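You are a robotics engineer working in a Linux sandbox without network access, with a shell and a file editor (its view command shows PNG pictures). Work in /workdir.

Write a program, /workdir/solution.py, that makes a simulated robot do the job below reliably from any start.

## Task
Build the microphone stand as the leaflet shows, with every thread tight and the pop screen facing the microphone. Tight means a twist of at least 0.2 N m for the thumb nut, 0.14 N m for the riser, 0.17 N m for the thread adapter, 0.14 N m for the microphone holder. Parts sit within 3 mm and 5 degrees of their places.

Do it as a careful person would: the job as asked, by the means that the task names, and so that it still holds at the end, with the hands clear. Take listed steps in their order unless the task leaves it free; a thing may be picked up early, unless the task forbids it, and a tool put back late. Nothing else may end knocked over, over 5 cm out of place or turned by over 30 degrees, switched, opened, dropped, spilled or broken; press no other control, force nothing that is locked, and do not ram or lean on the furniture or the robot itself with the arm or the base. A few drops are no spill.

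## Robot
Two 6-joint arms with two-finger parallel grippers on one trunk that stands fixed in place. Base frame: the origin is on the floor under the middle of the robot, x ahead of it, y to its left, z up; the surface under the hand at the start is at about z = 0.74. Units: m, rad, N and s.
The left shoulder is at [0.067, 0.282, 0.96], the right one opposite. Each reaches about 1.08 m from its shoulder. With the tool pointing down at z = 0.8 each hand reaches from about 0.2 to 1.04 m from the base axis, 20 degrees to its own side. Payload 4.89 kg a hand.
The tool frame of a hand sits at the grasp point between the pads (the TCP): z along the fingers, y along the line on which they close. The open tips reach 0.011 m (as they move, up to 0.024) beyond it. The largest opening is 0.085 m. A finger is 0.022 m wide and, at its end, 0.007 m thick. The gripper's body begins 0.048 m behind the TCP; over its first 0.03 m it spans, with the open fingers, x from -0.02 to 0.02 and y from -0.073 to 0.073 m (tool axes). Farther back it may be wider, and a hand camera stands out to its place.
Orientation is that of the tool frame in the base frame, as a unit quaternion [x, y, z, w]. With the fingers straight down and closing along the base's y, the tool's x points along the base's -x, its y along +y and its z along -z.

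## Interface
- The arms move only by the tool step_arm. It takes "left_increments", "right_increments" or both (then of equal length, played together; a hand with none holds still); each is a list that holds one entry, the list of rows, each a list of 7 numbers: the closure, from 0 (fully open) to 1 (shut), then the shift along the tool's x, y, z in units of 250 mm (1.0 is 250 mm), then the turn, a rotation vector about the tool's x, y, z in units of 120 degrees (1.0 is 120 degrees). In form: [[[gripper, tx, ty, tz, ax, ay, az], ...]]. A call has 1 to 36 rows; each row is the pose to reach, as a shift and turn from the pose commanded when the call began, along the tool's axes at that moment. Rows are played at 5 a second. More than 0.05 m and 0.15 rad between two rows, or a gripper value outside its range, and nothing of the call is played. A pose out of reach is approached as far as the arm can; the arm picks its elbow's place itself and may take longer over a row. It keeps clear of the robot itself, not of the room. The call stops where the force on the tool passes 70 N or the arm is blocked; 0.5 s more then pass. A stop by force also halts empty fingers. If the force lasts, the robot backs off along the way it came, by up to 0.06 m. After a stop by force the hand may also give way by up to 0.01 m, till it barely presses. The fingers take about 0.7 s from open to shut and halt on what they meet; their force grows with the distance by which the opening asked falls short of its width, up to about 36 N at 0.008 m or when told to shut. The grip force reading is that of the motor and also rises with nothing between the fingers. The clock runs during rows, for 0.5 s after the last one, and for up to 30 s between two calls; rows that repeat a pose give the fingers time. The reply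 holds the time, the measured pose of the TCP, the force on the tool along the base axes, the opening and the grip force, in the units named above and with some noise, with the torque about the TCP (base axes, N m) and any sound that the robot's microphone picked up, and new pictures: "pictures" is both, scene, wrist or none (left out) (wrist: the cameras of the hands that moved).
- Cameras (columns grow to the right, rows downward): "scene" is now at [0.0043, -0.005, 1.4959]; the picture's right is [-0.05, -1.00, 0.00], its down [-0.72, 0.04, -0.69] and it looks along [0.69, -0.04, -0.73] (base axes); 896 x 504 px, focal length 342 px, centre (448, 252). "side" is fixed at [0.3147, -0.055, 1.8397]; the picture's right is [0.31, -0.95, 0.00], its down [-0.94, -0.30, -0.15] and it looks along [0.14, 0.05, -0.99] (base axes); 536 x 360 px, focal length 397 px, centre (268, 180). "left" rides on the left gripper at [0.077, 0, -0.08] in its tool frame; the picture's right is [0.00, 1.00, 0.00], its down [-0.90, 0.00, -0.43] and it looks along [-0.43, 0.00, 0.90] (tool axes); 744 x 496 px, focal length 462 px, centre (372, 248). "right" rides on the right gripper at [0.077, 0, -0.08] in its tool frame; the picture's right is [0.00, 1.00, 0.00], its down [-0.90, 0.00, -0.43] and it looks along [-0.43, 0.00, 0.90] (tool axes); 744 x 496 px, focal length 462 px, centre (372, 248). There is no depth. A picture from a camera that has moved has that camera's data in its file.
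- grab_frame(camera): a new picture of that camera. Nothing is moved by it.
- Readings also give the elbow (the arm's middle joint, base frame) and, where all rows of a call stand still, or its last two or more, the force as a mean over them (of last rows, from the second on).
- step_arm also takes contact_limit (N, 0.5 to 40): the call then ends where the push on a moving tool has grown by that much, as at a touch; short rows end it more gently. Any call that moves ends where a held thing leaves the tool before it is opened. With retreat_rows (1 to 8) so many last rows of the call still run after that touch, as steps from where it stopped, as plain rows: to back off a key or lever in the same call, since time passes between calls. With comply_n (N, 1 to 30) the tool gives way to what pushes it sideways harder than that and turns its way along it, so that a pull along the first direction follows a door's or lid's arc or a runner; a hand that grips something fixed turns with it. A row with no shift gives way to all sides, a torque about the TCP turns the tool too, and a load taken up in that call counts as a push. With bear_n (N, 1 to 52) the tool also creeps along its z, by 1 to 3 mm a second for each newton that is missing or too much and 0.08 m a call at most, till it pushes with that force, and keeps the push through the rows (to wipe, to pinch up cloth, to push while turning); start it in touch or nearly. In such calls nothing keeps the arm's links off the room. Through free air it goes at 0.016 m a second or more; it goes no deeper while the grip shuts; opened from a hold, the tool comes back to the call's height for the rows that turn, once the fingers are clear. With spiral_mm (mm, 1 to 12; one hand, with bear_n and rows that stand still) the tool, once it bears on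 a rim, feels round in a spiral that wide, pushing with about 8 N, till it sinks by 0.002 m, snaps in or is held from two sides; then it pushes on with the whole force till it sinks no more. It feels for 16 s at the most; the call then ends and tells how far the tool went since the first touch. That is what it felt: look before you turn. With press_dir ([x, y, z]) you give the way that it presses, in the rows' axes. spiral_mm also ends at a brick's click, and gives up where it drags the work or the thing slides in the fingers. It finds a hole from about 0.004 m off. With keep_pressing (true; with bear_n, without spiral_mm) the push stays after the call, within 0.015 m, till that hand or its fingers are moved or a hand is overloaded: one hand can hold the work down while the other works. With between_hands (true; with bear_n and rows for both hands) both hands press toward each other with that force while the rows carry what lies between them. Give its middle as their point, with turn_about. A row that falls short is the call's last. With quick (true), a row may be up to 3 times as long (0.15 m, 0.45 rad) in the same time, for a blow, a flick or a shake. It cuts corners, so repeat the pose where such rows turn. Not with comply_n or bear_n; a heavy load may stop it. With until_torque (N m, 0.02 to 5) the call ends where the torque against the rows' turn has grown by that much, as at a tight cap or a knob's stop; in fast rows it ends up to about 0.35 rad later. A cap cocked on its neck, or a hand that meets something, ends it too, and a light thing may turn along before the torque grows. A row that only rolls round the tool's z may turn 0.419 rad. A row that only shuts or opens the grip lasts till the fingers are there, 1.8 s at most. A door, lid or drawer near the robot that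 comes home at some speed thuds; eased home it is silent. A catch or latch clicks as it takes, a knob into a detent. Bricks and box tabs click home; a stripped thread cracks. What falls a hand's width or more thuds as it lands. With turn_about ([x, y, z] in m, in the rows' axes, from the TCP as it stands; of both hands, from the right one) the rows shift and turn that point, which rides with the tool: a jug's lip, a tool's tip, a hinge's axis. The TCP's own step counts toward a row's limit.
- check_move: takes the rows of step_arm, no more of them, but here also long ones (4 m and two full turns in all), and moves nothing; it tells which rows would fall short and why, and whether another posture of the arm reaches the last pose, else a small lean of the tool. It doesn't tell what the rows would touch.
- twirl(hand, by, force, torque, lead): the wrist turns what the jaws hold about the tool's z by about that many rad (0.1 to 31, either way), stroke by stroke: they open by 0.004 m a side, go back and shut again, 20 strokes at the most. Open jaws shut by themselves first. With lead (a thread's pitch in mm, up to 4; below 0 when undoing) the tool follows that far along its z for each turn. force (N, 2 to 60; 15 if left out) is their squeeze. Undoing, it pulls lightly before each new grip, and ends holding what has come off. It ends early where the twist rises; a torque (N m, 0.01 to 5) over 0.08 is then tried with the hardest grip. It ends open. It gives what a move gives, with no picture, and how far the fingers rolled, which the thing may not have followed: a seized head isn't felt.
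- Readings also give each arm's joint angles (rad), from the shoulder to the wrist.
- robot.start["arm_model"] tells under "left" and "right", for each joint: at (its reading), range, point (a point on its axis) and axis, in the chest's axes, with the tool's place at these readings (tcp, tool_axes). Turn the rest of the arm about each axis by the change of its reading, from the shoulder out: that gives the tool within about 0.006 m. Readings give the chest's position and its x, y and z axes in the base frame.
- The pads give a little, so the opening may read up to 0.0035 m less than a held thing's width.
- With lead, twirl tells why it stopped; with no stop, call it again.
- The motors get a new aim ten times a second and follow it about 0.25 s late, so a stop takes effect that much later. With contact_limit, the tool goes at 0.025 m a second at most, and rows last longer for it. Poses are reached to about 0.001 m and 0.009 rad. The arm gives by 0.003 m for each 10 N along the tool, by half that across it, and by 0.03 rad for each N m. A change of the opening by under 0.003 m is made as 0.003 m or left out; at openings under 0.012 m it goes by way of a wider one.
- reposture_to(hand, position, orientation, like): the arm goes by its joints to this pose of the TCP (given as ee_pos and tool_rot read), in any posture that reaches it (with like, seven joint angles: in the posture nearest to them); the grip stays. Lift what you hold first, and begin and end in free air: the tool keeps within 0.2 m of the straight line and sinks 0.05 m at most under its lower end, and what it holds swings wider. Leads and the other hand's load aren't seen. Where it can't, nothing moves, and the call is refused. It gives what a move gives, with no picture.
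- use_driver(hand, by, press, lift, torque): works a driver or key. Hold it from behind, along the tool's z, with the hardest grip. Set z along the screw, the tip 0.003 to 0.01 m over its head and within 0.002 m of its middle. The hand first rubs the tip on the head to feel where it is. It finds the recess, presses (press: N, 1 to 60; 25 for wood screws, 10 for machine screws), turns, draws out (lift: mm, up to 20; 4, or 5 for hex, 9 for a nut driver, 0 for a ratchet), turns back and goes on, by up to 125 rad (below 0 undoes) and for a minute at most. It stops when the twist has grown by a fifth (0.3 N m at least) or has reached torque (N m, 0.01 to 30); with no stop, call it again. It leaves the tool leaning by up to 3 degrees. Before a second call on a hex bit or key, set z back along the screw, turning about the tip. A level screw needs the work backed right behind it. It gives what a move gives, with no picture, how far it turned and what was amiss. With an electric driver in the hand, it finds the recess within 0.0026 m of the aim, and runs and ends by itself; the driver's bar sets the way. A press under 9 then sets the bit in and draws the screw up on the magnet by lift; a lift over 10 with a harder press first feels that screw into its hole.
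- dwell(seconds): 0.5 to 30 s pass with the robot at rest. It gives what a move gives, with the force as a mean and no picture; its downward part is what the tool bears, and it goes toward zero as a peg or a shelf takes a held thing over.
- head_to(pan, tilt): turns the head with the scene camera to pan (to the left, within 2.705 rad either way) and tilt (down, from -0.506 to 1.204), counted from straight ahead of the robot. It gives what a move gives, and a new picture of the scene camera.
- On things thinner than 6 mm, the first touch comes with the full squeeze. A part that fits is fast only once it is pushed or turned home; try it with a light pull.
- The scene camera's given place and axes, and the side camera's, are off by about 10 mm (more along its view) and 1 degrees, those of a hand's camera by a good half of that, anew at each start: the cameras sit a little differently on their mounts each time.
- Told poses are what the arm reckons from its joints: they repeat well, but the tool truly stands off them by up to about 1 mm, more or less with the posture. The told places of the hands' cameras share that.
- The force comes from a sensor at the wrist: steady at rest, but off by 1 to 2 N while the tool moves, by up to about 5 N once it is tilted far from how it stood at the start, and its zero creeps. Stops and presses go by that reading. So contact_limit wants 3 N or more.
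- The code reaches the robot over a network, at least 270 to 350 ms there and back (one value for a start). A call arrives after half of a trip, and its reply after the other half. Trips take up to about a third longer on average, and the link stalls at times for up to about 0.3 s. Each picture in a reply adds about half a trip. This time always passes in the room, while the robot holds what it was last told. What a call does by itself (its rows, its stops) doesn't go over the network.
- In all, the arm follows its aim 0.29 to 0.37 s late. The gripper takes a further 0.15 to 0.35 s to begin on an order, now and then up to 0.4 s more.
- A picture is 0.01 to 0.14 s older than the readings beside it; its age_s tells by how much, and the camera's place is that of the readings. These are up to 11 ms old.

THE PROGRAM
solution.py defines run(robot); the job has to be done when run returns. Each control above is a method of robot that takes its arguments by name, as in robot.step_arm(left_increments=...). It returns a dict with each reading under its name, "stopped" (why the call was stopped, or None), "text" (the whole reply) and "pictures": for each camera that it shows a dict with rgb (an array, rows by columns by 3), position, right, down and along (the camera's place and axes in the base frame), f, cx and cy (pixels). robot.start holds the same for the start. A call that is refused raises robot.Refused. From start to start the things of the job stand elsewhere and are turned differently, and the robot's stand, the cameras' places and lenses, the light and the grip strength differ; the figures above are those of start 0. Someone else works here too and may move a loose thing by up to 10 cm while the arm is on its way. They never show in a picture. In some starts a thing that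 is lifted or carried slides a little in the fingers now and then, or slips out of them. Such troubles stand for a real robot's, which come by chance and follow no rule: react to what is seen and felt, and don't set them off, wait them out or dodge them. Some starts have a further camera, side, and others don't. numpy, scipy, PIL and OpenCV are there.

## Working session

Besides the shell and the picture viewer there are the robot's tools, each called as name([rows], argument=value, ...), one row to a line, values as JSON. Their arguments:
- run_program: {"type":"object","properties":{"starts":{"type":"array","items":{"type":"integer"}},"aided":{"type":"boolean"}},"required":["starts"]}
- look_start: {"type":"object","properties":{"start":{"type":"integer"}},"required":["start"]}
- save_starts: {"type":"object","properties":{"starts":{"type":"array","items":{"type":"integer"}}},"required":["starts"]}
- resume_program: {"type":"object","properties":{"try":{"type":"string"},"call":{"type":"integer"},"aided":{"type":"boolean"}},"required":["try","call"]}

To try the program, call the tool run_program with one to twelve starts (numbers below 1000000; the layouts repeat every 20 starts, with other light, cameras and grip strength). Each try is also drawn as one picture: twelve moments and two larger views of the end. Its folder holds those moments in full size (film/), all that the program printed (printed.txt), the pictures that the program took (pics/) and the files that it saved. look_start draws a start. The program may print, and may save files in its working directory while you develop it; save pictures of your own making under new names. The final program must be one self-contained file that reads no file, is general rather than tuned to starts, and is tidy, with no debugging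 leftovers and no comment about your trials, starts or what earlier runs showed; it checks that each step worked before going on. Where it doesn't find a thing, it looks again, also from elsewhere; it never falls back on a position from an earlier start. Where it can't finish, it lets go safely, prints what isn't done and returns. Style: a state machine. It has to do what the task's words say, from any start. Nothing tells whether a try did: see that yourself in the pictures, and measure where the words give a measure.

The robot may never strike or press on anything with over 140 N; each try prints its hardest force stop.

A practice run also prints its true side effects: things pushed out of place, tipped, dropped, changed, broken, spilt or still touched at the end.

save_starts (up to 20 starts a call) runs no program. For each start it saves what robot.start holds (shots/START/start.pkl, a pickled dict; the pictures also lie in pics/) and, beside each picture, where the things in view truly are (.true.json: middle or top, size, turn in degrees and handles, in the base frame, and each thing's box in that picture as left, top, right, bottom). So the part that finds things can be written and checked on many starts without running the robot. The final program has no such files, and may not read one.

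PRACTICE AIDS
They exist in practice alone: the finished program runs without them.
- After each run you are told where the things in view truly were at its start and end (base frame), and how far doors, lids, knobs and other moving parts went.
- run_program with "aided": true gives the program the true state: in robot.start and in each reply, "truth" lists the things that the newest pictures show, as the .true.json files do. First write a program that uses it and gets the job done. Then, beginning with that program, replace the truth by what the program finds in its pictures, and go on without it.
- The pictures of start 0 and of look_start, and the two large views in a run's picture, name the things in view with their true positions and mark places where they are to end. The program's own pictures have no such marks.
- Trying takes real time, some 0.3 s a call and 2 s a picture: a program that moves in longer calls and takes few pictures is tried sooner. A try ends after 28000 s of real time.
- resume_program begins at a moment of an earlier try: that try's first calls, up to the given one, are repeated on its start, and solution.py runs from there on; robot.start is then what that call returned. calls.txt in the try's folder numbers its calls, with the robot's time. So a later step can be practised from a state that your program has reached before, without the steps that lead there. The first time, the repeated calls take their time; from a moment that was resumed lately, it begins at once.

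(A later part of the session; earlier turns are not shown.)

```bash
cd /workdir && cat src/c_vision.py src/d_finding.py
```

```text
# ------------------------------------------------------------------------------------------------
# Pictures and the fitting of shapes to them
# ------------------------------------------------------------------------------------------------

def ramp(value, low, high):
    return np.clip((value - low) / (high - low), 0, 1)


def chroma(rgb):
    """The logarithms of red over green and of blue over green."""
    logs = np.log(rgb + 6.0)
    return logs[..., ::2] - logs[..., 1:2]


class Camera:
    """How a hand camera truly sits and sees, relative to what it tells."""

    def __init__(self):
        self.offset, self.zoom = Pose(), 1.0
        self.wood = None
        self.calibrated = False

    def balance(self, rgb):
        """Notes how the camera shows the bench's wood, from a picture that is mostly bench."""
        pixels = cv2.blur(rgb, (5, 5))[::4, ::4].reshape(-1, 3).astype(np.float32)
        tints = chroma(pixels)
        warm = tints[:, 0] - tints[:, 1] > 0.5
        self.wood = np.median(pixels[warm & (pixels[:, 1] >= np.percentile(pixels[warm, 1], 30))], 0)


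class View:
    """One picture of a hand camera, with the hand itself masked out."""

    def __init__(self, picture, camera, hand, gap):
        axes = np.array([picture["right"], picture["down"], picture["along"]]).T
        self.told = Pose(picture["position"], Rotation.from_matrix(axes).as_matrix())
        self.tool = self.told @ CAMERA_IN_TOOL.inverse()
        self.bias = hand.p - self.tool.p
        self.camera, self.gap = camera, gap
        self.told_focal = picture["f"]
        self.centre = np.array([picture["cx"], picture["cy"]]) - 0.5
        self.rgb = picture["rgb"]
        self.smooth = cv2.GaussianBlur(np.sqrt(self.rgb.astype(np.float32)) * 16, (0, 0), 0.7)
        self.mask_hand()

    def mask_hand(self):
        self.blind = np.zeros(self.rgb.shape[:2], np.uint8)
        for corners in box_corners(gripper_boxes(self.gap)[:8]):
            fill(self.blind, self.project(self.tool.to_world(corners)), convex=True)
        margin = 5 if self.camera.calibrated else 71
        self.blind = cv2.dilate(self.blind, np.ones((margin, margin), np.uint8))

    @property
    def pose(self):
        return self.told @ self.camera.offset

    @property
    def focal(self):
        return self.told_focal * self.camera.zoom

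    @cached_property
    def tones(self):
        """For each pixel, how much it looks like each material, from 0 to 1."""
        rgb = cv2.GaussianBlur(self.rgb.astype(np.float32), (0, 0), 0.9)
        red, blue = np.moveaxis(chroma(rgb) - chroma(self.camera.wood), -1, 0)
        light = rgb[..., 0] / self.camera.wood[0]
        glare = ramp(light, 1.0, 1.15) * ramp(-red, 0.06, 0.11) * ramp(-blue, -0.15, -0.05)
        dark = ramp(-light, -0.38, -0.27)
        tones = {"red": ramp(red, 0.28, 0.48), "blue": ramp(blue - red, 0.9, 1.2),
                 "brass": np.maximum(ramp(-blue, 0.15, 0.28), glare)}
        tones["grey"] = np.maximum(ramp(blue - red, 0.08, 0.22), 0.35 * dark) * (1 - np.maximum(tones["blue"], glare))
        tones["any"] = np.max([dark, *tones.values()], 0)
        tones["tray"] = ramp(red, 0.02, 0.08) * (1 - tones["any"])
        tones["bench"] = ramp(light, 0.55, 0.7) * (1 - tones["any"])
        return tones

    def project(self, points):
        local = self.pose.to_local(points)
        return local[..., :2] / np.maximum(local[..., 2:], MM) * self.focal + self.centre

    def rays(self, pixels):
        flat = (np.asarray(pixels) - self.centre) / self.focal
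        return unit(np.concatenate([flat, np.ones_like(flat[..., :1])], -1)) @ self.pose.R.T

    def on_level(self, pixels, height):
        rays, eye = self.rays(pixels), self.pose.p
        return eye + rays * (height - eye[2]) / np.minimum(rays[..., 2:], -1e-3)

    def shows(self, pixels, border=4):
        rows, columns = self.blind.shape
        inside = (pixels >= border).all(-1) & (pixels < [columns - border, rows - border]).all(-1)
        return inside & (self.read(self.blind, pixels) == 0)

    @staticmethod
    def read(image, pixels):
        column = np.clip(np.round(pixels[..., 0]), 0, image.shape[1] - 1).astype(int)
        row = np.clip(np.round(pixels[..., 1]), 0, image.shape[0] - 1).astype(int)
        return image[row, column]


@dataclass(eq=False)
class Thing:
    """A shape at a pose."""

    kind: str
    pose: Pose
    match: float = 0.0  # the share of its edges that the pictures showed
    standing: bool = False  # whether it rests flat on a level support

    @property
    def shape(self):
        return SHAPES[self.kind]

    @property
    def middle(self):
        return self.pose.to_world(self.shape.middle)

    @property
    def skin(self):
        return self.pose.to_world(self.shape.skin)

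    def silhouette(self, view, size, corner=(0, 0), scale=1.0):
        """The pixels that the thing covers, in a window of the scaled picture."""
        image = np.zeros(size, np.uint8)
        for solid in self.shape.solids:
            solid.paint(image, lambda points: view.project(self.pose.to_world(points)) * scale - corner)
        return image


@dataclass
class Outline:
    """The edge points of a thing that one view should show."""

    points: np.ndarray
    pixels: np.ndarray
    normals: np.ndarray
    weights: np.ndarray


def outline(view, thing, others=()):
    eye = view.pose.p
    points, tangents, weights = thing.shape.edges(thing.pose.to_local(eye))
    points, tangents = thing.pose.to_world(points), tangents @ thing.pose.R.T
    pixels = view.project(points)
    along = view.project(points + tangents * MM) - pixels
    keep = np.flatnonzero(view.shows(pixels) & (view.pose.to_local(points)[:, 2] > 0.03))
    for body in [thing] + [other for other in others if other is not thing]:
        keep = keep[~body.shape.hides(body.pose.to_local(points[keep]), body.pose.to_local(eye))]
    full = view.focal * MM / norm(points[keep] - eye)
    weights = weights[keep] * np.minimum(norm(along[keep]) / full, 1)
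    along = unit(along[keep])
    return Outline(points[keep], pixels[keep], np.c_[along[:, 1], -along[:, 0]], weights)


def find_edges(view, line, span):
    """Signed distance to the likeliest edge across each outline point, and how clear that edge is."""
    steps = np.arange(-span - 1.5, span + 1.51, 0.5)
    across = line.pixels[:, None] + line.normals[:, None] * steps[:, None]
    tangents = line.normals[:, None, ::-1] * [-1, 1]
    bands = [cv2.remap(view.smooth, (across + tangents * k).astype(np.float32), None, cv2.INTER_LINEAR,
                       borderMode=cv2.BORDER_REPLICATE) for k in (-1.5, 0, 1.5)]
    colours = np.mean(bands, 0)
    slope = colours[:, 2:] - colours[:, :-2]
    hue = slope - slope.mean(-1, keepdims=True)
    strength = np.sqrt((slope ** 2).mean(-1) + 3 * (hue ** 2).mean(-1))
    before, middle, after = strength[:, :-2], strength[:, 1:-1], strength[:, 2:]
    score = np.sqrt(middle) * (middle >= before) * (middle > after) * np.exp(-0.7 * (steps[2:-2] / span) ** 2)
    rows, best = np.arange(len(score)), score.argmax(1)
    a, b, c = before[rows, best], middle[rows, best], after[rows, best]
    offset = steps[2:-2][best] + 0.25 * np.clip((a - c) / np.minimum(a - 2 * b + c, -1e-6), -1, 1)
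    return offset, np.clip((b - 2.5) / 6, 0, 1) * (score[rows, best] > 0)


def edge_equations(view, thing, others, span):
    """Edge points with their pixel gradients, misfits and robust weights."""
    line = outline(view, thing, others)
    if not len(line.points):
        return np.zeros((0, 3)), np.zeros((0, 3)), np.zeros(0), np.zeros(0)
    offset, clarity = find_edges(view, line, span)
    camera = view.pose
    local = camera.to_local(line.points)
    depthwise = -np.einsum("ij,ij->i", line.normals, local[:, :2]) / local[:, 2]
    gradient = (np.c_[line.normals, depthwise] * view.focal / local[:, 2:]) @ camera.R.T
    weight = line.weights * clarity / (1 + (offset / (0.3 * span)) ** 2)
    return line.points, gradient, offset, weight


def agreement(views, thing, others=(), tolerance=1.0):
    """Share of the thing's expected edges that the pictures show, and how many were expected."""
    hits = total = 0.0
    for view in views:
        line = outline(view, thing, others)
        if len(line.points):
            offset, clarity = find_edges(view, line, 2.0)
            hits += (line.weights * clarity * np.exp(-0.5 * (offset / tolerance) ** 2)).sum()
            total += line.weights.sum()
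    return hits / max(total, 1e-9), total


def tone_share(view, thing, others=()):
    """Share of a part's unhidden surface that the picture shows in its tone."""
    points = thing.skin[view.shows(view.project(thing.skin))]
    for other in others:
        if other is not thing:
            points = points[~other.shape.hides(other.pose.to_local(points), other.pose.to_local(view.pose.p))]
    return (view.read(view.tones[PARTS[thing.kind].tone], view.project(points)) > 0.3).sum() / max(len(points), 1)


def fit_pose(views, thing, others=(), spans=(8, 5, 3, 3, 2, 2), slack=(0.02,) * 3 + (0.5,) * 3, axes=np.eye(3)):
    """Moves the thing onto the edges of the pictures.

    slack says how far it may be expected to be from where it is: three shifts of its middle and three
    turns, along the given axes.
    """
    stiffness = np.diag(3.0 / np.array(slack) ** 2)
    moved = np.zeros(6)
    for span in spans:
        normal, right = stiffness.copy(), -stiffness @ moved
        middle = thing.middle
        for view in views:
            points, gradient, offset, weight = edge_equations(view, thing, others, span)
            rows = np.c_[gradient @ axes, np.cross(points - middle, gradient) @ axes]
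            normal += rows.T @ (rows * weight[:, None])
            right += rows.T @ (offset * weight)
        step = np.linalg.solve(normal, right)
        moved += step
        thing.pose = thing.pose.turned(turn(axes @ step[3:]), middle).shifted(axes @ step[:3])
    return thing


# ------------------------------------------------------------------------------------------------
# Finding the bench, the base, the trays and the leaflet
# ------------------------------------------------------------------------------------------------

LEVEL = (1e-4, 1e-4)


def grid(centre, half_x, half_y, step):
    x, y = np.meshgrid(*[np.arange(-(half // step), half // step + 1) * step for half in (half_x, half_y)], indexing="ij")
    return centre + np.stack([x, y, np.zeros_like(x)], -1)


def tone_at(views, tone, points):
    """The mean tone at the points over the views that show them, and the number of those views."""
    total, count = 0.0, 0
    for view in views:
        pixels = view.project(points)
        shown = view.shows(pixels)
        total, count = total + view.read(view.tones[tone], pixels) * shown, count + shown
    return total / np.maximum(count, 1), count


def sweep(views, tone, rim, outward, centre, half, yaws, step):
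    """The level pose at which the tone is best found inside the rim points and not outside them, and its score."""
    def best_of(centres, yaws, band):
        found = []
        for yaw in yaws:
            rotation = turn(UP * yaw)
            (inside, first), (outside, second) = [
                tone_at(views, tone, centres[:, None] + (rim + outward * side * band) @ rotation.T) for side in (-1, 1)]
            shown = first * second > 0
            scores = ((inside - outside) * shown).mean(1) / np.sqrt(np.maximum(shown.mean(1), 0.3))
            found.append((Pose(centres[scores.argmax()], rotation), scores.max()))
        return max(found, key=lambda each: each[1])

    coarse, score = best_of(grid(centre, *half, step).reshape(-1, 3), yaws, 1.3 * step)
    spread = np.linspace(-1, 1, 7) * (yaws[1] - yaws[0]) if len(yaws) > 1 else np.zeros(1)
    nearby = grid(coarse.p, 1.5 * step, 1.5 * step, step / 3).reshape(-1, 3)
    return best_of(nearby, heading(coarse.R[:, 0]) + spread, step / 2)[0], score


def rim_of(loop, count):
    """Points along the sides of a polygon, and their outward normals."""
    shares = (np.arange(count) + 0.5) / count
    points = loop[:, None] + (np.roll(loop, -1, 0) - loop)[:, None] * shares[:, None]
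    return [np.pad(a, ((0, 0), (0, 1))) for a in (points.reshape(-1, 2), np.repeat(outward_normals(loop), count, 0))]


def find_base(views, centre, half, mounted=()):
    """The base by its disc, turned to its brass socket; None where no such disc shows."""
    rim, outward = rim_of(circle(78 * MM), 1)
    pose, score = sweep(views, "any", rim + UP * 16 * MM, outward, centre, half, [0.0], 12 * MM)
    if score < 0.45:
        return None
    socket = np.pad(circle(7, SOCKET[:2], count=12), ((0, 0), (0, 1))) + UP * 34
    marks = [socket] + [socket - socket.mean(0) + step.seat + UP * 15 for step in mounted if step.kind == "nut"]
    yaws = np.arange(0, 360, 2) * DEG
    points = np.array([pose.p + np.concatenate(marks) * MM @ turn(UP * yaw).T for yaw in yaws])
    scores = (tone_at(views, "brass", points)[0] - tone_at(views, "grey", points)[0]).mean(1)
    return Thing("base", Pose(pose.p, turn(UP * yaws[scores.argmax()])))


def find_tray(views, kind, centre, half):
    rim, outward = rim_of(SHAPES[kind].solids[0].loops[0], 8)
    pose, score = sweep(views, "tray", rim + UP * TRAY_HEIGHT, outward, centre, half, np.arange(-36, 37, 6) * DEG, 15 * MM)
    if score < 0.4:
        return None
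    return fit_pose(views, Thing(kind, pose), slack=(0.01, 0.01, 0.0005, *LEVEL, 0.05))


def find_leaflet(views, centre, half):
    board = SHAPES["leaflet"].solids[0].frame
    rim, outward = rim_of(rectangle(0, 0.16, -0.21, 0.21), 10)
    lower = outward[:, 0] < 0.5
    pose, score = sweep(views, "any", board.to_world(rim[lower]), outward[lower] @ board.R.T, centre, half,
                        np.arange(-36, 37, 6) * DEG, 15 * MM)
    if score < 0.25:
        return None
    return fit_pose(views, Thing("leaflet", pose), spans=(5, 3, 3), slack=(0.003, 0.003, 0.0005, *LEVEL, 0.02))


@dataclass
class Bench:
    height: float
    low: np.ndarray
    high: np.ndarray

    def holds(self, points, margin=0.0):
        return ((points[..., :2] > self.low + margin) & (points[..., :2] < self.high - margin)).all(-1)


def find_bench(views, centre):
    """The bench top around a point of it."""
    points = grid(centre, 0.6, 0.9, 5 * MM)
    tone, count = tone_at(views, "bench", points)
    wood, seen = tone > 0.45, count > 0
    limits = []
    for axis in (0, 1):
        across = np.abs(points[..., 1 - axis] - centre[1 - axis]) < (0.5, 0.12)[axis]
        share = (wood & across).sum(1 - axis) / np.maximum((seen & across).sum(1 - axis), 1)
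        places = points[..., axis].mean(1 - axis)[share > 0.3]
        limits.append((places.min(), places.max()))
    return Bench(centre[2], *np.array(limits).T)


def adjust_camera(views, base):
    """Moves the camera on its mount, and the base, onto the edges of the base and of the finger tips."""
    camera = views[0].camera
    stiffness = np.diag(3 / np.array([0.02, 0.02, 0.002, *LEVEL, 0.2] + [0.015] * 3 + [0.03] * 3 + [0.002]) ** 2)
    moved = np.zeros(13)
    spans = [(span, 0) for span in (16, 14, 12, 10, 8, 6, 4, 3)] + [(3, span) for span in (10, 7, 4, 3, 3)]
    for base_span, pad_span in spans:
        camera.calibrated = base_span < 8
        normal, right = stiffness.copy(), -stiffness @ moved
        for view in views:
            view.blind[:] = 0
            sets = [(0, edge_equations(view, Thing("pads", view.tool), (), pad_span))] if pad_span else []
            view.mask_hand()
            for share, (points, gradient, offset, weight) in sets + [(1, edge_equations(view, base, (), base_span))]:
                local, slope = view.pose.to_local(points), gradient @ view.pose.R
                rows = np.c_[share * gradient, share * np.cross(points - base.middle, gradient),
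                             -slope, -np.cross(local, slope), -slope[:, 2] * local[:, 2]]
                normal += rows.T @ (rows * weight[:, None])
                right += rows.T @ (offset * weight)
        step = np.linalg.solve(normal, right)
        moved += step
        base.pose = base.pose.turned(turn(step[3:6]), base.middle).shifted(step[:3])
        camera.offset = camera.offset @ Pose(step[6:9], turn(step[9:12]))
        camera.zoom *= 1 + step[12]
    views[0].blind[:] = 0
    return (agreement(views[1:], base)[0] + agreement(views[:1], Thing("pads", views[0].tool))[0]) / 2


def calibrate(views, near):
    """Finds how the camera sits, from pictures of the base with the hand turned in different ways.

    Returns the base as this camera sees it, or None.
    """
    camera, trials = views[0].camera, []
    for depth in (0, 0.012, -0.012):
        camera.offset, camera.zoom = Pose(UP * depth), 1.0
        views[0].mask_hand()
        seen = [find_base([view], near, (0.06, 0.06)) for view in views]
        if None in seen:
            continue
        rows = np.concatenate([np.c_[np.eye(2), -view.tool.R[:2, :2]] for view in views])
        solved = np.linalg.lstsq(rows, np.concatenate([each.pose.p[:2] for each in seen]), rcond=None)[0]
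        camera.offset = camera.offset.shifted(CAMERA_IN_TOOL.R.T @ [*solved[2:], 0])
        base = find_base(views, np.array([*solved[:2], near[2]]), (0.02, 0.02))
        if base:
            base.match = adjust_camera(views, base)
            trials.append((base, camera.offset, camera.zoom))
    base, camera.offset, camera.zoom = max(trials, key=lambda trial: trial[0].match, default=(None, Pose(), 1.0))
    camera.calibrated = base is not None and base.match > 0.6
    for view in views:
        view.mask_hand()
    if DEBUG: print([round(t[0].match,2) for t in trials])
    return base if camera.calibrated else None
```

```bash
cd /workdir && cat src/d_parts.py src/e_arms.py
```

```text
# ------------------------------------------------------------------------------------------------
# Finding the loose parts
# ------------------------------------------------------------------------------------------------

TONES = ("red", "blue", "brass", "grey")
TRAYS = ("washer tray", "collar tray")
SUPPORTS = np.array([0, TRAY_HEIGHT, POST_HEIGHT, BASE_HEIGHT])


def attitudes(kind):
    """Orientations spread over the ways in which a part may stand, lean or lie."""
    if kind == "plate":
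        return [turn(UP * yaw) @ turn(EX * flip) for yaw in np.arange(0, 120, 8) * DEG for flip in (0, np.pi)]
    if kind == "pop screen":
        return [turn(UP * yaw) @ ON_EDGE for yaw in np.arange(0, 360, 4) * DEG]
    found = []
    for tilt in np.arange(0, 91 if PARTS[kind].reversible else 181, 30) * DEG:
        count = min(1 + int(np.sin(tilt) * 2 * np.pi * SHAPES[kind].reach / (7 * MM)), 30)
        found += [turn(level(2 * np.pi * k / count) * tilt) for k in range(count)]
    return found


class Evidence:
    """What a view says for and against a part of each tone, pixel by pixel, at half its size."""

    SCALE = 0.5

    def __init__(self, view, bench, known):
        self.view = view
        self.size = rows, columns = tuple(int(length * self.SCALE) for length in view.blind.shape)
        pixels = np.stack(np.meshgrid(np.arange(columns), np.arange(rows)), -1) / self.SCALE
        shown = view.shows(pixels, 1) & bench.holds(view.on_level(pixels, bench.height), 8 * MM)
        tones = {name: cv2.pyrDown(view.tones[name].astype(np.float32))[:rows, :columns] for name in TONES + ("any",)}
        self.gains = {name: (tones[name] - 1.5 * (1 - tones["any"])) * shown for name in TONES}
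        self.open = {name: shown.copy() for name in TONES}
        for thing in known:
            if thing.kind == "base":
                self.explain(thing, ("grey",))
                self.explain(Thing("socket", thing.pose), ("brass",))
            elif thing.kind == "leaflet":
                self.explain(thing, TONES, 3)
            elif thing.kind in PARTS:
                self.explain(thing, (PARTS[thing.kind].tone,))

    def cover(self, thing):
        return thing.silhouette(self.view, self.size, scale=self.SCALE)

    def explain(self, thing, tones, margin=1):
        """Takes away what a thing of these tones accounts for or hides."""
        covered = cv2.dilate(self.cover(thing), np.ones((2 * margin + 1,) * 2, np.uint8)) > 0
        for name in TONES:
            self.open[name] &= ~covered if name in tones else ~covered | (self.gains[name] > 0.6)
            self.gains[name] *= self.open[name]

    def votes(self, tone, points):
        pixels = self.view.project(points)
        shown = self.view.shows(pixels, 1) & View.read(self.open[tone], pixels * self.SCALE)
        return View.read(self.view.tones[tone], pixels) * shown, shown

    def gain(self, thing, offsets):
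        """The area that the thing would explain, less what speaks against it, at each of the offsets."""
        view, middle = self.view, thing.middle
        depth = view.pose.to_local(middle)[2]
        centre = view.project(middle) * self.SCALE
        if depth < 2 * thing.shape.reach or (np.abs(centre - view.centre * self.SCALE) > view.centre * 0.7).any():
            return np.zeros(len(offsets))
        pixel = depth / (view.focal * self.SCALE)
        shifts = view.project(middle + offsets) * self.SCALE - centre
        half, margin = int(1.35 * thing.shape.reach / pixel) + 2, int(np.abs(shifts).max()) + 1
        centre = np.round(centre)
        template = thing.silhouette(view, (2 * half + 1,) * 2, centre - half, self.SCALE).astype(np.float32)
        window = cv2.warpAffine(self.gains[PARTS[thing.kind].tone], np.c_[np.eye(2), half + margin - centre],
                                (2 * (half + margin) + 1,) * 2, flags=cv2.INTER_NEAREST)
        return View.read(cv2.matchTemplate(window, template, cv2.TM_CCORR), shifts + margin) * pixel ** 2

    def fill(self, thing):
        """How many of the thing's open pixels may be a part's, and how many there are."""
        tone = PARTS[thing.kind].tone
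        covered = (self.cover(thing) > 0) & self.open[tone]
        return np.array([(self.gains[tone][covered] > -0.25).sum(), covered.sum()])

    def stray(self, point, radius):
        """The area of the patches around a point that have a part's tone but no known part."""
        pixel = norm(point - self.view.pose.p) / (self.view.focal * self.SCALE)
        brush = cv2.getStructuringElement(cv2.MORPH_ELLIPSE, (int(7 * MM / pixel) | 1,) * 2)
        patches = sum(cv2.morphologyEx(np.uint8(self.gains[name] > 0.7), cv2.MORPH_OPEN, brush) for name in TONES)
        places = self.view.on_level(np.argwhere(patches)[:, ::-1] / self.SCALE, point[2])
        return (norm(places - point) < radius).sum() * pixel ** 2


def slide(evidence, thing, offsets):
    """The thing at the offset where it explains most, and how much that is."""
    gains = sum(each.gain(thing, offsets) for each in evidence)
    return Thing(thing.kind, thing.pose.shifted(offsets[gains.argmax()])), gains.max()


def cube(half, step, heights):
    return (grid(np.zeros(3), half, half, step)[:, :, None] + np.outer(heights, UP)).reshape(-1, 3)


def settle(views, guess, known, bench):
    """Fits of a guess to the edges: standing on a support, lying level, and with its tilt free."""
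    def fitted(pose, spans, shift, tilt):
        thing = fit_pose(views, Thing(guess.kind, pose), known, spans, (0.004, 0.004, shift, tilt, tilt, 0.2))
        thing.match = agreement(views, thing, known)[0]
        return thing

    kept = fitted(guess.pose, (6, 4, 3, 3, 2), 0.004, LEVEL[0])
    free = fitted(kept.pose, (7, 5, 4, 3, 3, 2, 2), 0.004, 0.3)
    fits = [kept] if abs(guess.pose.z[2]) < 0.01 else []
    for support in bench.height + SUPPORTS if abs(guess.pose.z[2]) > 0.99 else ():
        rise = support - kept.skin[:, 2].min()
        if abs(rise) < 7 * MM:
            thing = fitted(kept.pose.shifted(UP * rise), (4, 3, 2, 2), 0.3 * MM, LEVEL[0])
            thing.pose, thing.standing = thing.pose.shifted(UP * (support - thing.skin[:, 2].min())), True
            fits.append(fit_pose(views, thing, known, (3, 2), (0.003, 0.003, 1e-5, *LEVEL, 0.1)))
    return fits + [free]


def stands_like(thing, other):
    """Whether a freely tilted fit can't be told from a standing one."""
    return (other.standing and not thing.standing and thing.kind == other.kind
            and norm(thing.middle - other.middle) < 3 * MM
            and angle_between(thing.pose.z, other.pose.z) * thing.shape.reach < 2.2 * MM)


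def merit(thing, known, bench):
    """How believable a fit is: parts mostly stand flat, seldom upside down, and neither float nor sink in."""
    def meets(lift, solids):
        points = thing.skin + UP * lift
        inside = [solid.inside((other.pose @ solid.frame).to_local(points))
                  for other in known for solid in other.shape.solids[:solids]
                  if norm(other.middle - thing.middle) < other.shape.reach + thing.shape.reach]
        return np.any([points[:, 2] < bench.height, *inside], 0).sum()

    sunk = sum(meets(depth * MM, 1) > 2 for depth in (2.5, 4.5, 7))
    floating = meets(-3 * MM, None) == 0
    flipped = thing.pose.tilt > 130 * DEG and not PARTS[thing.kind].reversible
    return thing.match + 0.05 * thing.standing - 0.07 * flipped - 0.1 * sunk - 0.06 * floating


def guess_at(evidence, kinds, spot):
    """For each kind and way of lying, the pose that explains most around a spot, and how much that is."""
    guesses = {}
    for kind in kinds:
        shape = SHAPES[kind]
        offsets = cube(9 * MM + 0.6 * shape.reach, 1.5 * MM + shape.reach / 50, np.arange(0, 31, 3) * MM)
        for rotation in attitudes(kind):
            origin = np.r_[(spot - rotation @ shape.middle)[:2], spot[2] - (shape.skin @ rotation[2]).min()]
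            guess = slide(evidence, Thing(kind, Pose(origin, rotation)), offsets)
            x, y, z = rotation[:, 2]
            group = kind, round(z, 2), abs(z) < 0.01 and (x > 0, y > 0)
            guesses[group] = max(guess, guesses.get(group, guess), key=lambda each: each[1])
    return list(guesses.values())


def identify(evidence, kinds, spot, known, bench):
    """The part that best explains a spot of colour, or None."""
    guesses = guess_at(evidence, kinds, spot)
    most = max(gain for _, gain in guesses)
    fits = []
    for guess, gain in sorted(guesses, key=lambda each: each[0].pose.tilt):
        if gain > 0.65 * most > 0:
            for thing in settle([each.view for each in evidence], guess, known, bench):
                filled, area = sum(each.fill(thing) for each in evidence)
                if filled > 0.7 * area and area > 60 and thing.match > 0.4:
                    fits.append((thing, merit(thing, known, bench), slide(evidence, thing, np.zeros((1, 3)))[1]))
                    if DEBUG: print('    ',thing.kind,round(guess.pose.tilt/DEG),round(thing.pose.tilt/DEG),'S'*thing.standing,'gain %.0f fill %.2f n %d ag %.2f merit %.2f'%(fits[-1][2]*1e6,filled/max(area,1),area,thing.match,fits[-1][1]))
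        if any(thing.standing and score > 0.83 and gain > 0.8 * most for thing, score, gain in fits):
            break
    fits = [fit for fit in fits if not any(stands_like(fit[0], other) for other, _, _ in fits)]
    most = max([most] + [gain for _, _, gain in fits])
    return max(fits, key=lambda fit: fit[1] + 0.4 * fit[2] / most)[0] if fits else None


def find_parts(views, kinds, bench, known, centre, half):
    """The parts of these kinds around the centre that the views show besides the known things."""
    evidence = [Evidence(view, bench, known) for view in views]
    floor = grid(centre, *half, 3 * MM)
    floor[..., 2] = bench.height
    for base in (thing for thing in known if thing.kind == "base"):
        floor[..., 2] += BASE_HEIGHT * (norm(floor - base.pose.p) < 70 * MM)
    points = floor[:, :, None] + np.outer(np.arange(3, 40, 5) * MM, UP)
    found = []
    for tone in TONES:
        candidates = [kind for kind in kinds if PARTS[kind].tone == tone]
        untried = np.ones(floor.shape[:2], bool)
        for _ in range(16 * bool(candidates)):
            votes, shown = np.sum([each.votes(tone, points) for each in evidence], 0)
            strength = cv2.GaussianBlur(votes / np.maximum(shown, min(len(views), 2)), (0, 0), 2).max(-1) * untried
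            if strength.max() < 0.4:
                break
            spot = floor[np.unravel_index(strength.argmax(), strength.shape)]
            if DEBUG: print('  ',tone,spot,round(strength.max(),2))
            thing = identify(evidence, candidates, spot, known + found, bench)
            untried &= norm(floor - spot) > 12 * MM
            if thing:
                if PARTS[thing.kind].reversible and thing.pose.z[2] < 0:
                    thing.pose = thing.pose.turned(turn(thing.pose.R[:, 0] * np.pi), thing.middle)
                found.append(thing)
                for each in evidence:
                    each.explain(thing, (tone,))
    return found
DEBUG=False

# ------------------------------------------------------------------------------------------------
# The arms
# ------------------------------------------------------------------------------------------------

ROLL_LIMIT = 2.85


class Trouble(Exception):
    """A move or a step didn't go as planned."""


class Linkage:
    """Where an arm's links are for a pose of its tool, with the elbow up and the wrist above the hand."""

    def __init__(self, model, chest, side):
        points = np.array(model["point"]) + chest
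        self.side, self.shoulder = side, points[0]
        across = np.array(model["axis"][1])
        self.upper = norm(np.cross(points[3] - points[1], across))
        self.fore = norm(np.cross(points[4] - points[3], across))
        self.offset = abs((points[5] - points[0]) @ across)
        self.wrist = norm(points[5] - points[4])
        self.neck = abs((points[6] - points[5]) @ model["axis"][5])
        self.hand = abs((np.array(model["tcp"]) + chest - points[5]) @ model["axis"][6])

    def wrist_axes(self, position, pointing):
        """The wrist's centre, the elbow's axis and the direction from which the hand's roll is counted."""
        centre = position - pointing * self.hand
        out = centre - self.shoulder
        azimuth = heading(out) + self.side * np.arcsin(self.offset / max(norm(out[:2]), self.offset))
        across = level(azimuth + np.pi / 2)
        return centre, across, unit(np.cross(pointing, across))

    def roll(self, tool):
        zero = self.wrist_axes(tool.p, tool.z)[2]
        return np.arctan2(np.cross(zero, -tool.R[:, 0]) @ tool.z, zero @ -tool.R[:, 0])

    def tool(self, position, pointing, roll):
        x = -turn(pointing * roll) @ self.wrist_axes(position, pointing)[2]
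        return Pose(position, np.c_[x, np.cross(pointing, x), pointing])

    def links(self, tool):
        """The arm as capsules (end, end, radius) from the hand up, or None where it can't take the pose."""
        centre, across, zero = self.wrist_axes(tool.p, tool.z)
        outward = across * self.side
        second = centre - zero * self.neck
        first = second + outward * self.wrist
        line = first - self.shoulder - outward * (self.wrist - self.offset)
        span = norm(line)
        if not 0.24 < span < 0.985 * (self.upper + self.fore) or abs(tool.z @ across) > 0.9:
            return None
        along = (span ** 2 + self.upper ** 2 - self.fore ** 2) / (2 * span)
        elbow = self.shoulder + unit(line) * along + np.cross(unit(line), across) * np.sqrt(self.upper ** 2 - along ** 2)
        return [(tool.p - tool.z * 0.18, centre - tool.z * 0.025, 0.052),
                (centre, second - zero * 0.025, 0.052),
                (second, first + outward * 0.04, 0.056),
                (first, elbow, 0.054),
                (elbow + outward * 0.01, elbow - outward * 0.16, 0.068),
                (elbow - outward * self.offset, self.shoulder - outward * self.offset, 0.066)]

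    def between(self, start, goal, shares):
        """Poses on the straight way from start to goal, rolling the way that the wrist allows."""
        rolls = self.roll(start), self.roll(goal)
        return [self.tool(start.p + (goal.p - start.p) * s, unit(start.z + (goal.z - start.z) * s),
                          rolls[0] + (rolls[1] - rolls[0]) * s) for s in shares]

    def distance(self, start, goal):
        """The shift and the turn on the way from start to goal."""
        poses = self.between(start, goal, np.linspace(0, 1, 5))
        return norm(goal.p - start.p), sum(norm(turn_vector(a.R.T @ b.R)) for a, b in zip(poses, poses[1:]))


class Arm:
    """One arm with its gripper and camera."""

    ROWS_PER_CALL = 34

    def __init__(self, robot, name):
        self.robot, self.name = robot, name
        side = 1 if name == "left" else -1
        self.linkage = Linkage(robot.start["arm_model"][name], np.array(robot.start["chest position"]), side)
        self.camera = Camera()
        self.reply = robot.start
        self.aim = self.pose
        self.opening = self.gap
        self.load = None

    def reading(self, name):
        return self.reply[f"{self.name}_{name}"]

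    @property
    def pose(self):
        return Pose(self.reading("ee_pos"), Rotation.from_quat(self.reading("tool_rot")).as_matrix())

    @property
    def gap(self):
        return self.reading("finger_gap")

    @property
    def push(self):
        """The steady force on the tool, upward."""
        return self.reply.get(f"{self.name}_mean force", self.reading("force"))[2]

    def call(self, control, **arguments):
        try:
            self.reply = getattr(self.robot, control)(**arguments)
        except self.robot.Refused as refusal:
            raise Trouble(f"the {self.name} arm refused a move: {refusal}") from refusal
        return self.reply

    def play(self, poses, pictures="none", **options):
        """Plays one call of rows; returns why it was stopped, if it was."""
        closure = float(np.clip(1 - self.opening / FULL_OPENING, 0, 1))
        steps = [self.aim.inverse() @ pose for pose in poses]
        rows = [[closure, *(step.p / 0.25).tolist(), *(turn_vector(step.R) / (120 * DEG)).tolist()] for step in steps]
        reply = self.call("step_arm", pictures=pictures, **{f"{self.name}_increments": [rows]}, **options)
        self.aim = self.pose if reply["stopped"] or "bear_n" in options else poses[-1]
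        return reply["stopped"]

    def rows(self, start, goal, pace):
        """Poses of an eased straight move whose longest step is pace."""
        shift, rotation = self.linkage.distance(start, goal)
        count = int(np.ceil(1.3 * max(shift / pace, rotation / 0.13))) + 1
        time = np.arange(1, count + 1) / count
        return self.linkage.between(start, goal, time - 0.3 * np.sin(2 * np.pi * time) / (2 * np.pi))

    def travel(self, *waypoints, pace=0.044, picture=False):
        """Moves through free air."""
        rows = []
        for start, goal in zip((self.aim,) + waypoints, waypoints):
            rows += self.rows(start, goal, pace)
        rows += [rows[-1]] * (2 if picture else 1)
        while rows:
            turns = np.cumsum([norm(turn_vector(a.R.T @ b.R)) for a, b in zip([self.aim] + rows, rows)])
            count = min(self.ROWS_PER_CALL, int(np.searchsorted(turns, 2.9)))
            batch, rows = rows[:count], rows[count:]
            stopped = self.play(batch, "wrist" if picture and not rows else "none")
            if stopped:
                raise Trouble(f"the {self.name} arm was {stopped}")
        miss = self.aim.inverse() @ self.pose
        if norm(miss.p) > 2.5 * MM or norm(turn_vector(miss.R)) > 0.015:
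            self.aim = self.pose
            if norm(miss.p) > 8 * MM or norm(turn_vector(miss.R)) > 0.06:
                raise Trouble(f"the {self.name} arm fell short of its goal")

    def feel(self, goal, limit=5.0, pace=4 * MM):
        """Moves slowly; returns whether it stopped at a touch."""
        pace = max(pace, 1.35 * norm(goal.p - self.aim.p) / (self.ROWS_PER_CALL - 2))
        return bool(self.play(self.rows(self.aim, goal, pace) + [goal], contact_limit=limit))

    def grip(self, opening):
        self.opening = float(np.clip(opening, 0, FULL_OPENING))
        self.play([self.aim] * 3)
        return self.gap

    def rest(self, picture=False):
        self.play([self.aim] * 2, "wrist" if picture else "none")

    def view(self):
        """The picture that came with the last move, or else a new one, with the hand masked out."""
        if self.name not in (self.reply.get("pictures") or {}):
            self.rest(picture=True)
        return View(self.reply["pictures"][self.name], self.camera, self.pose, self.gap)
```

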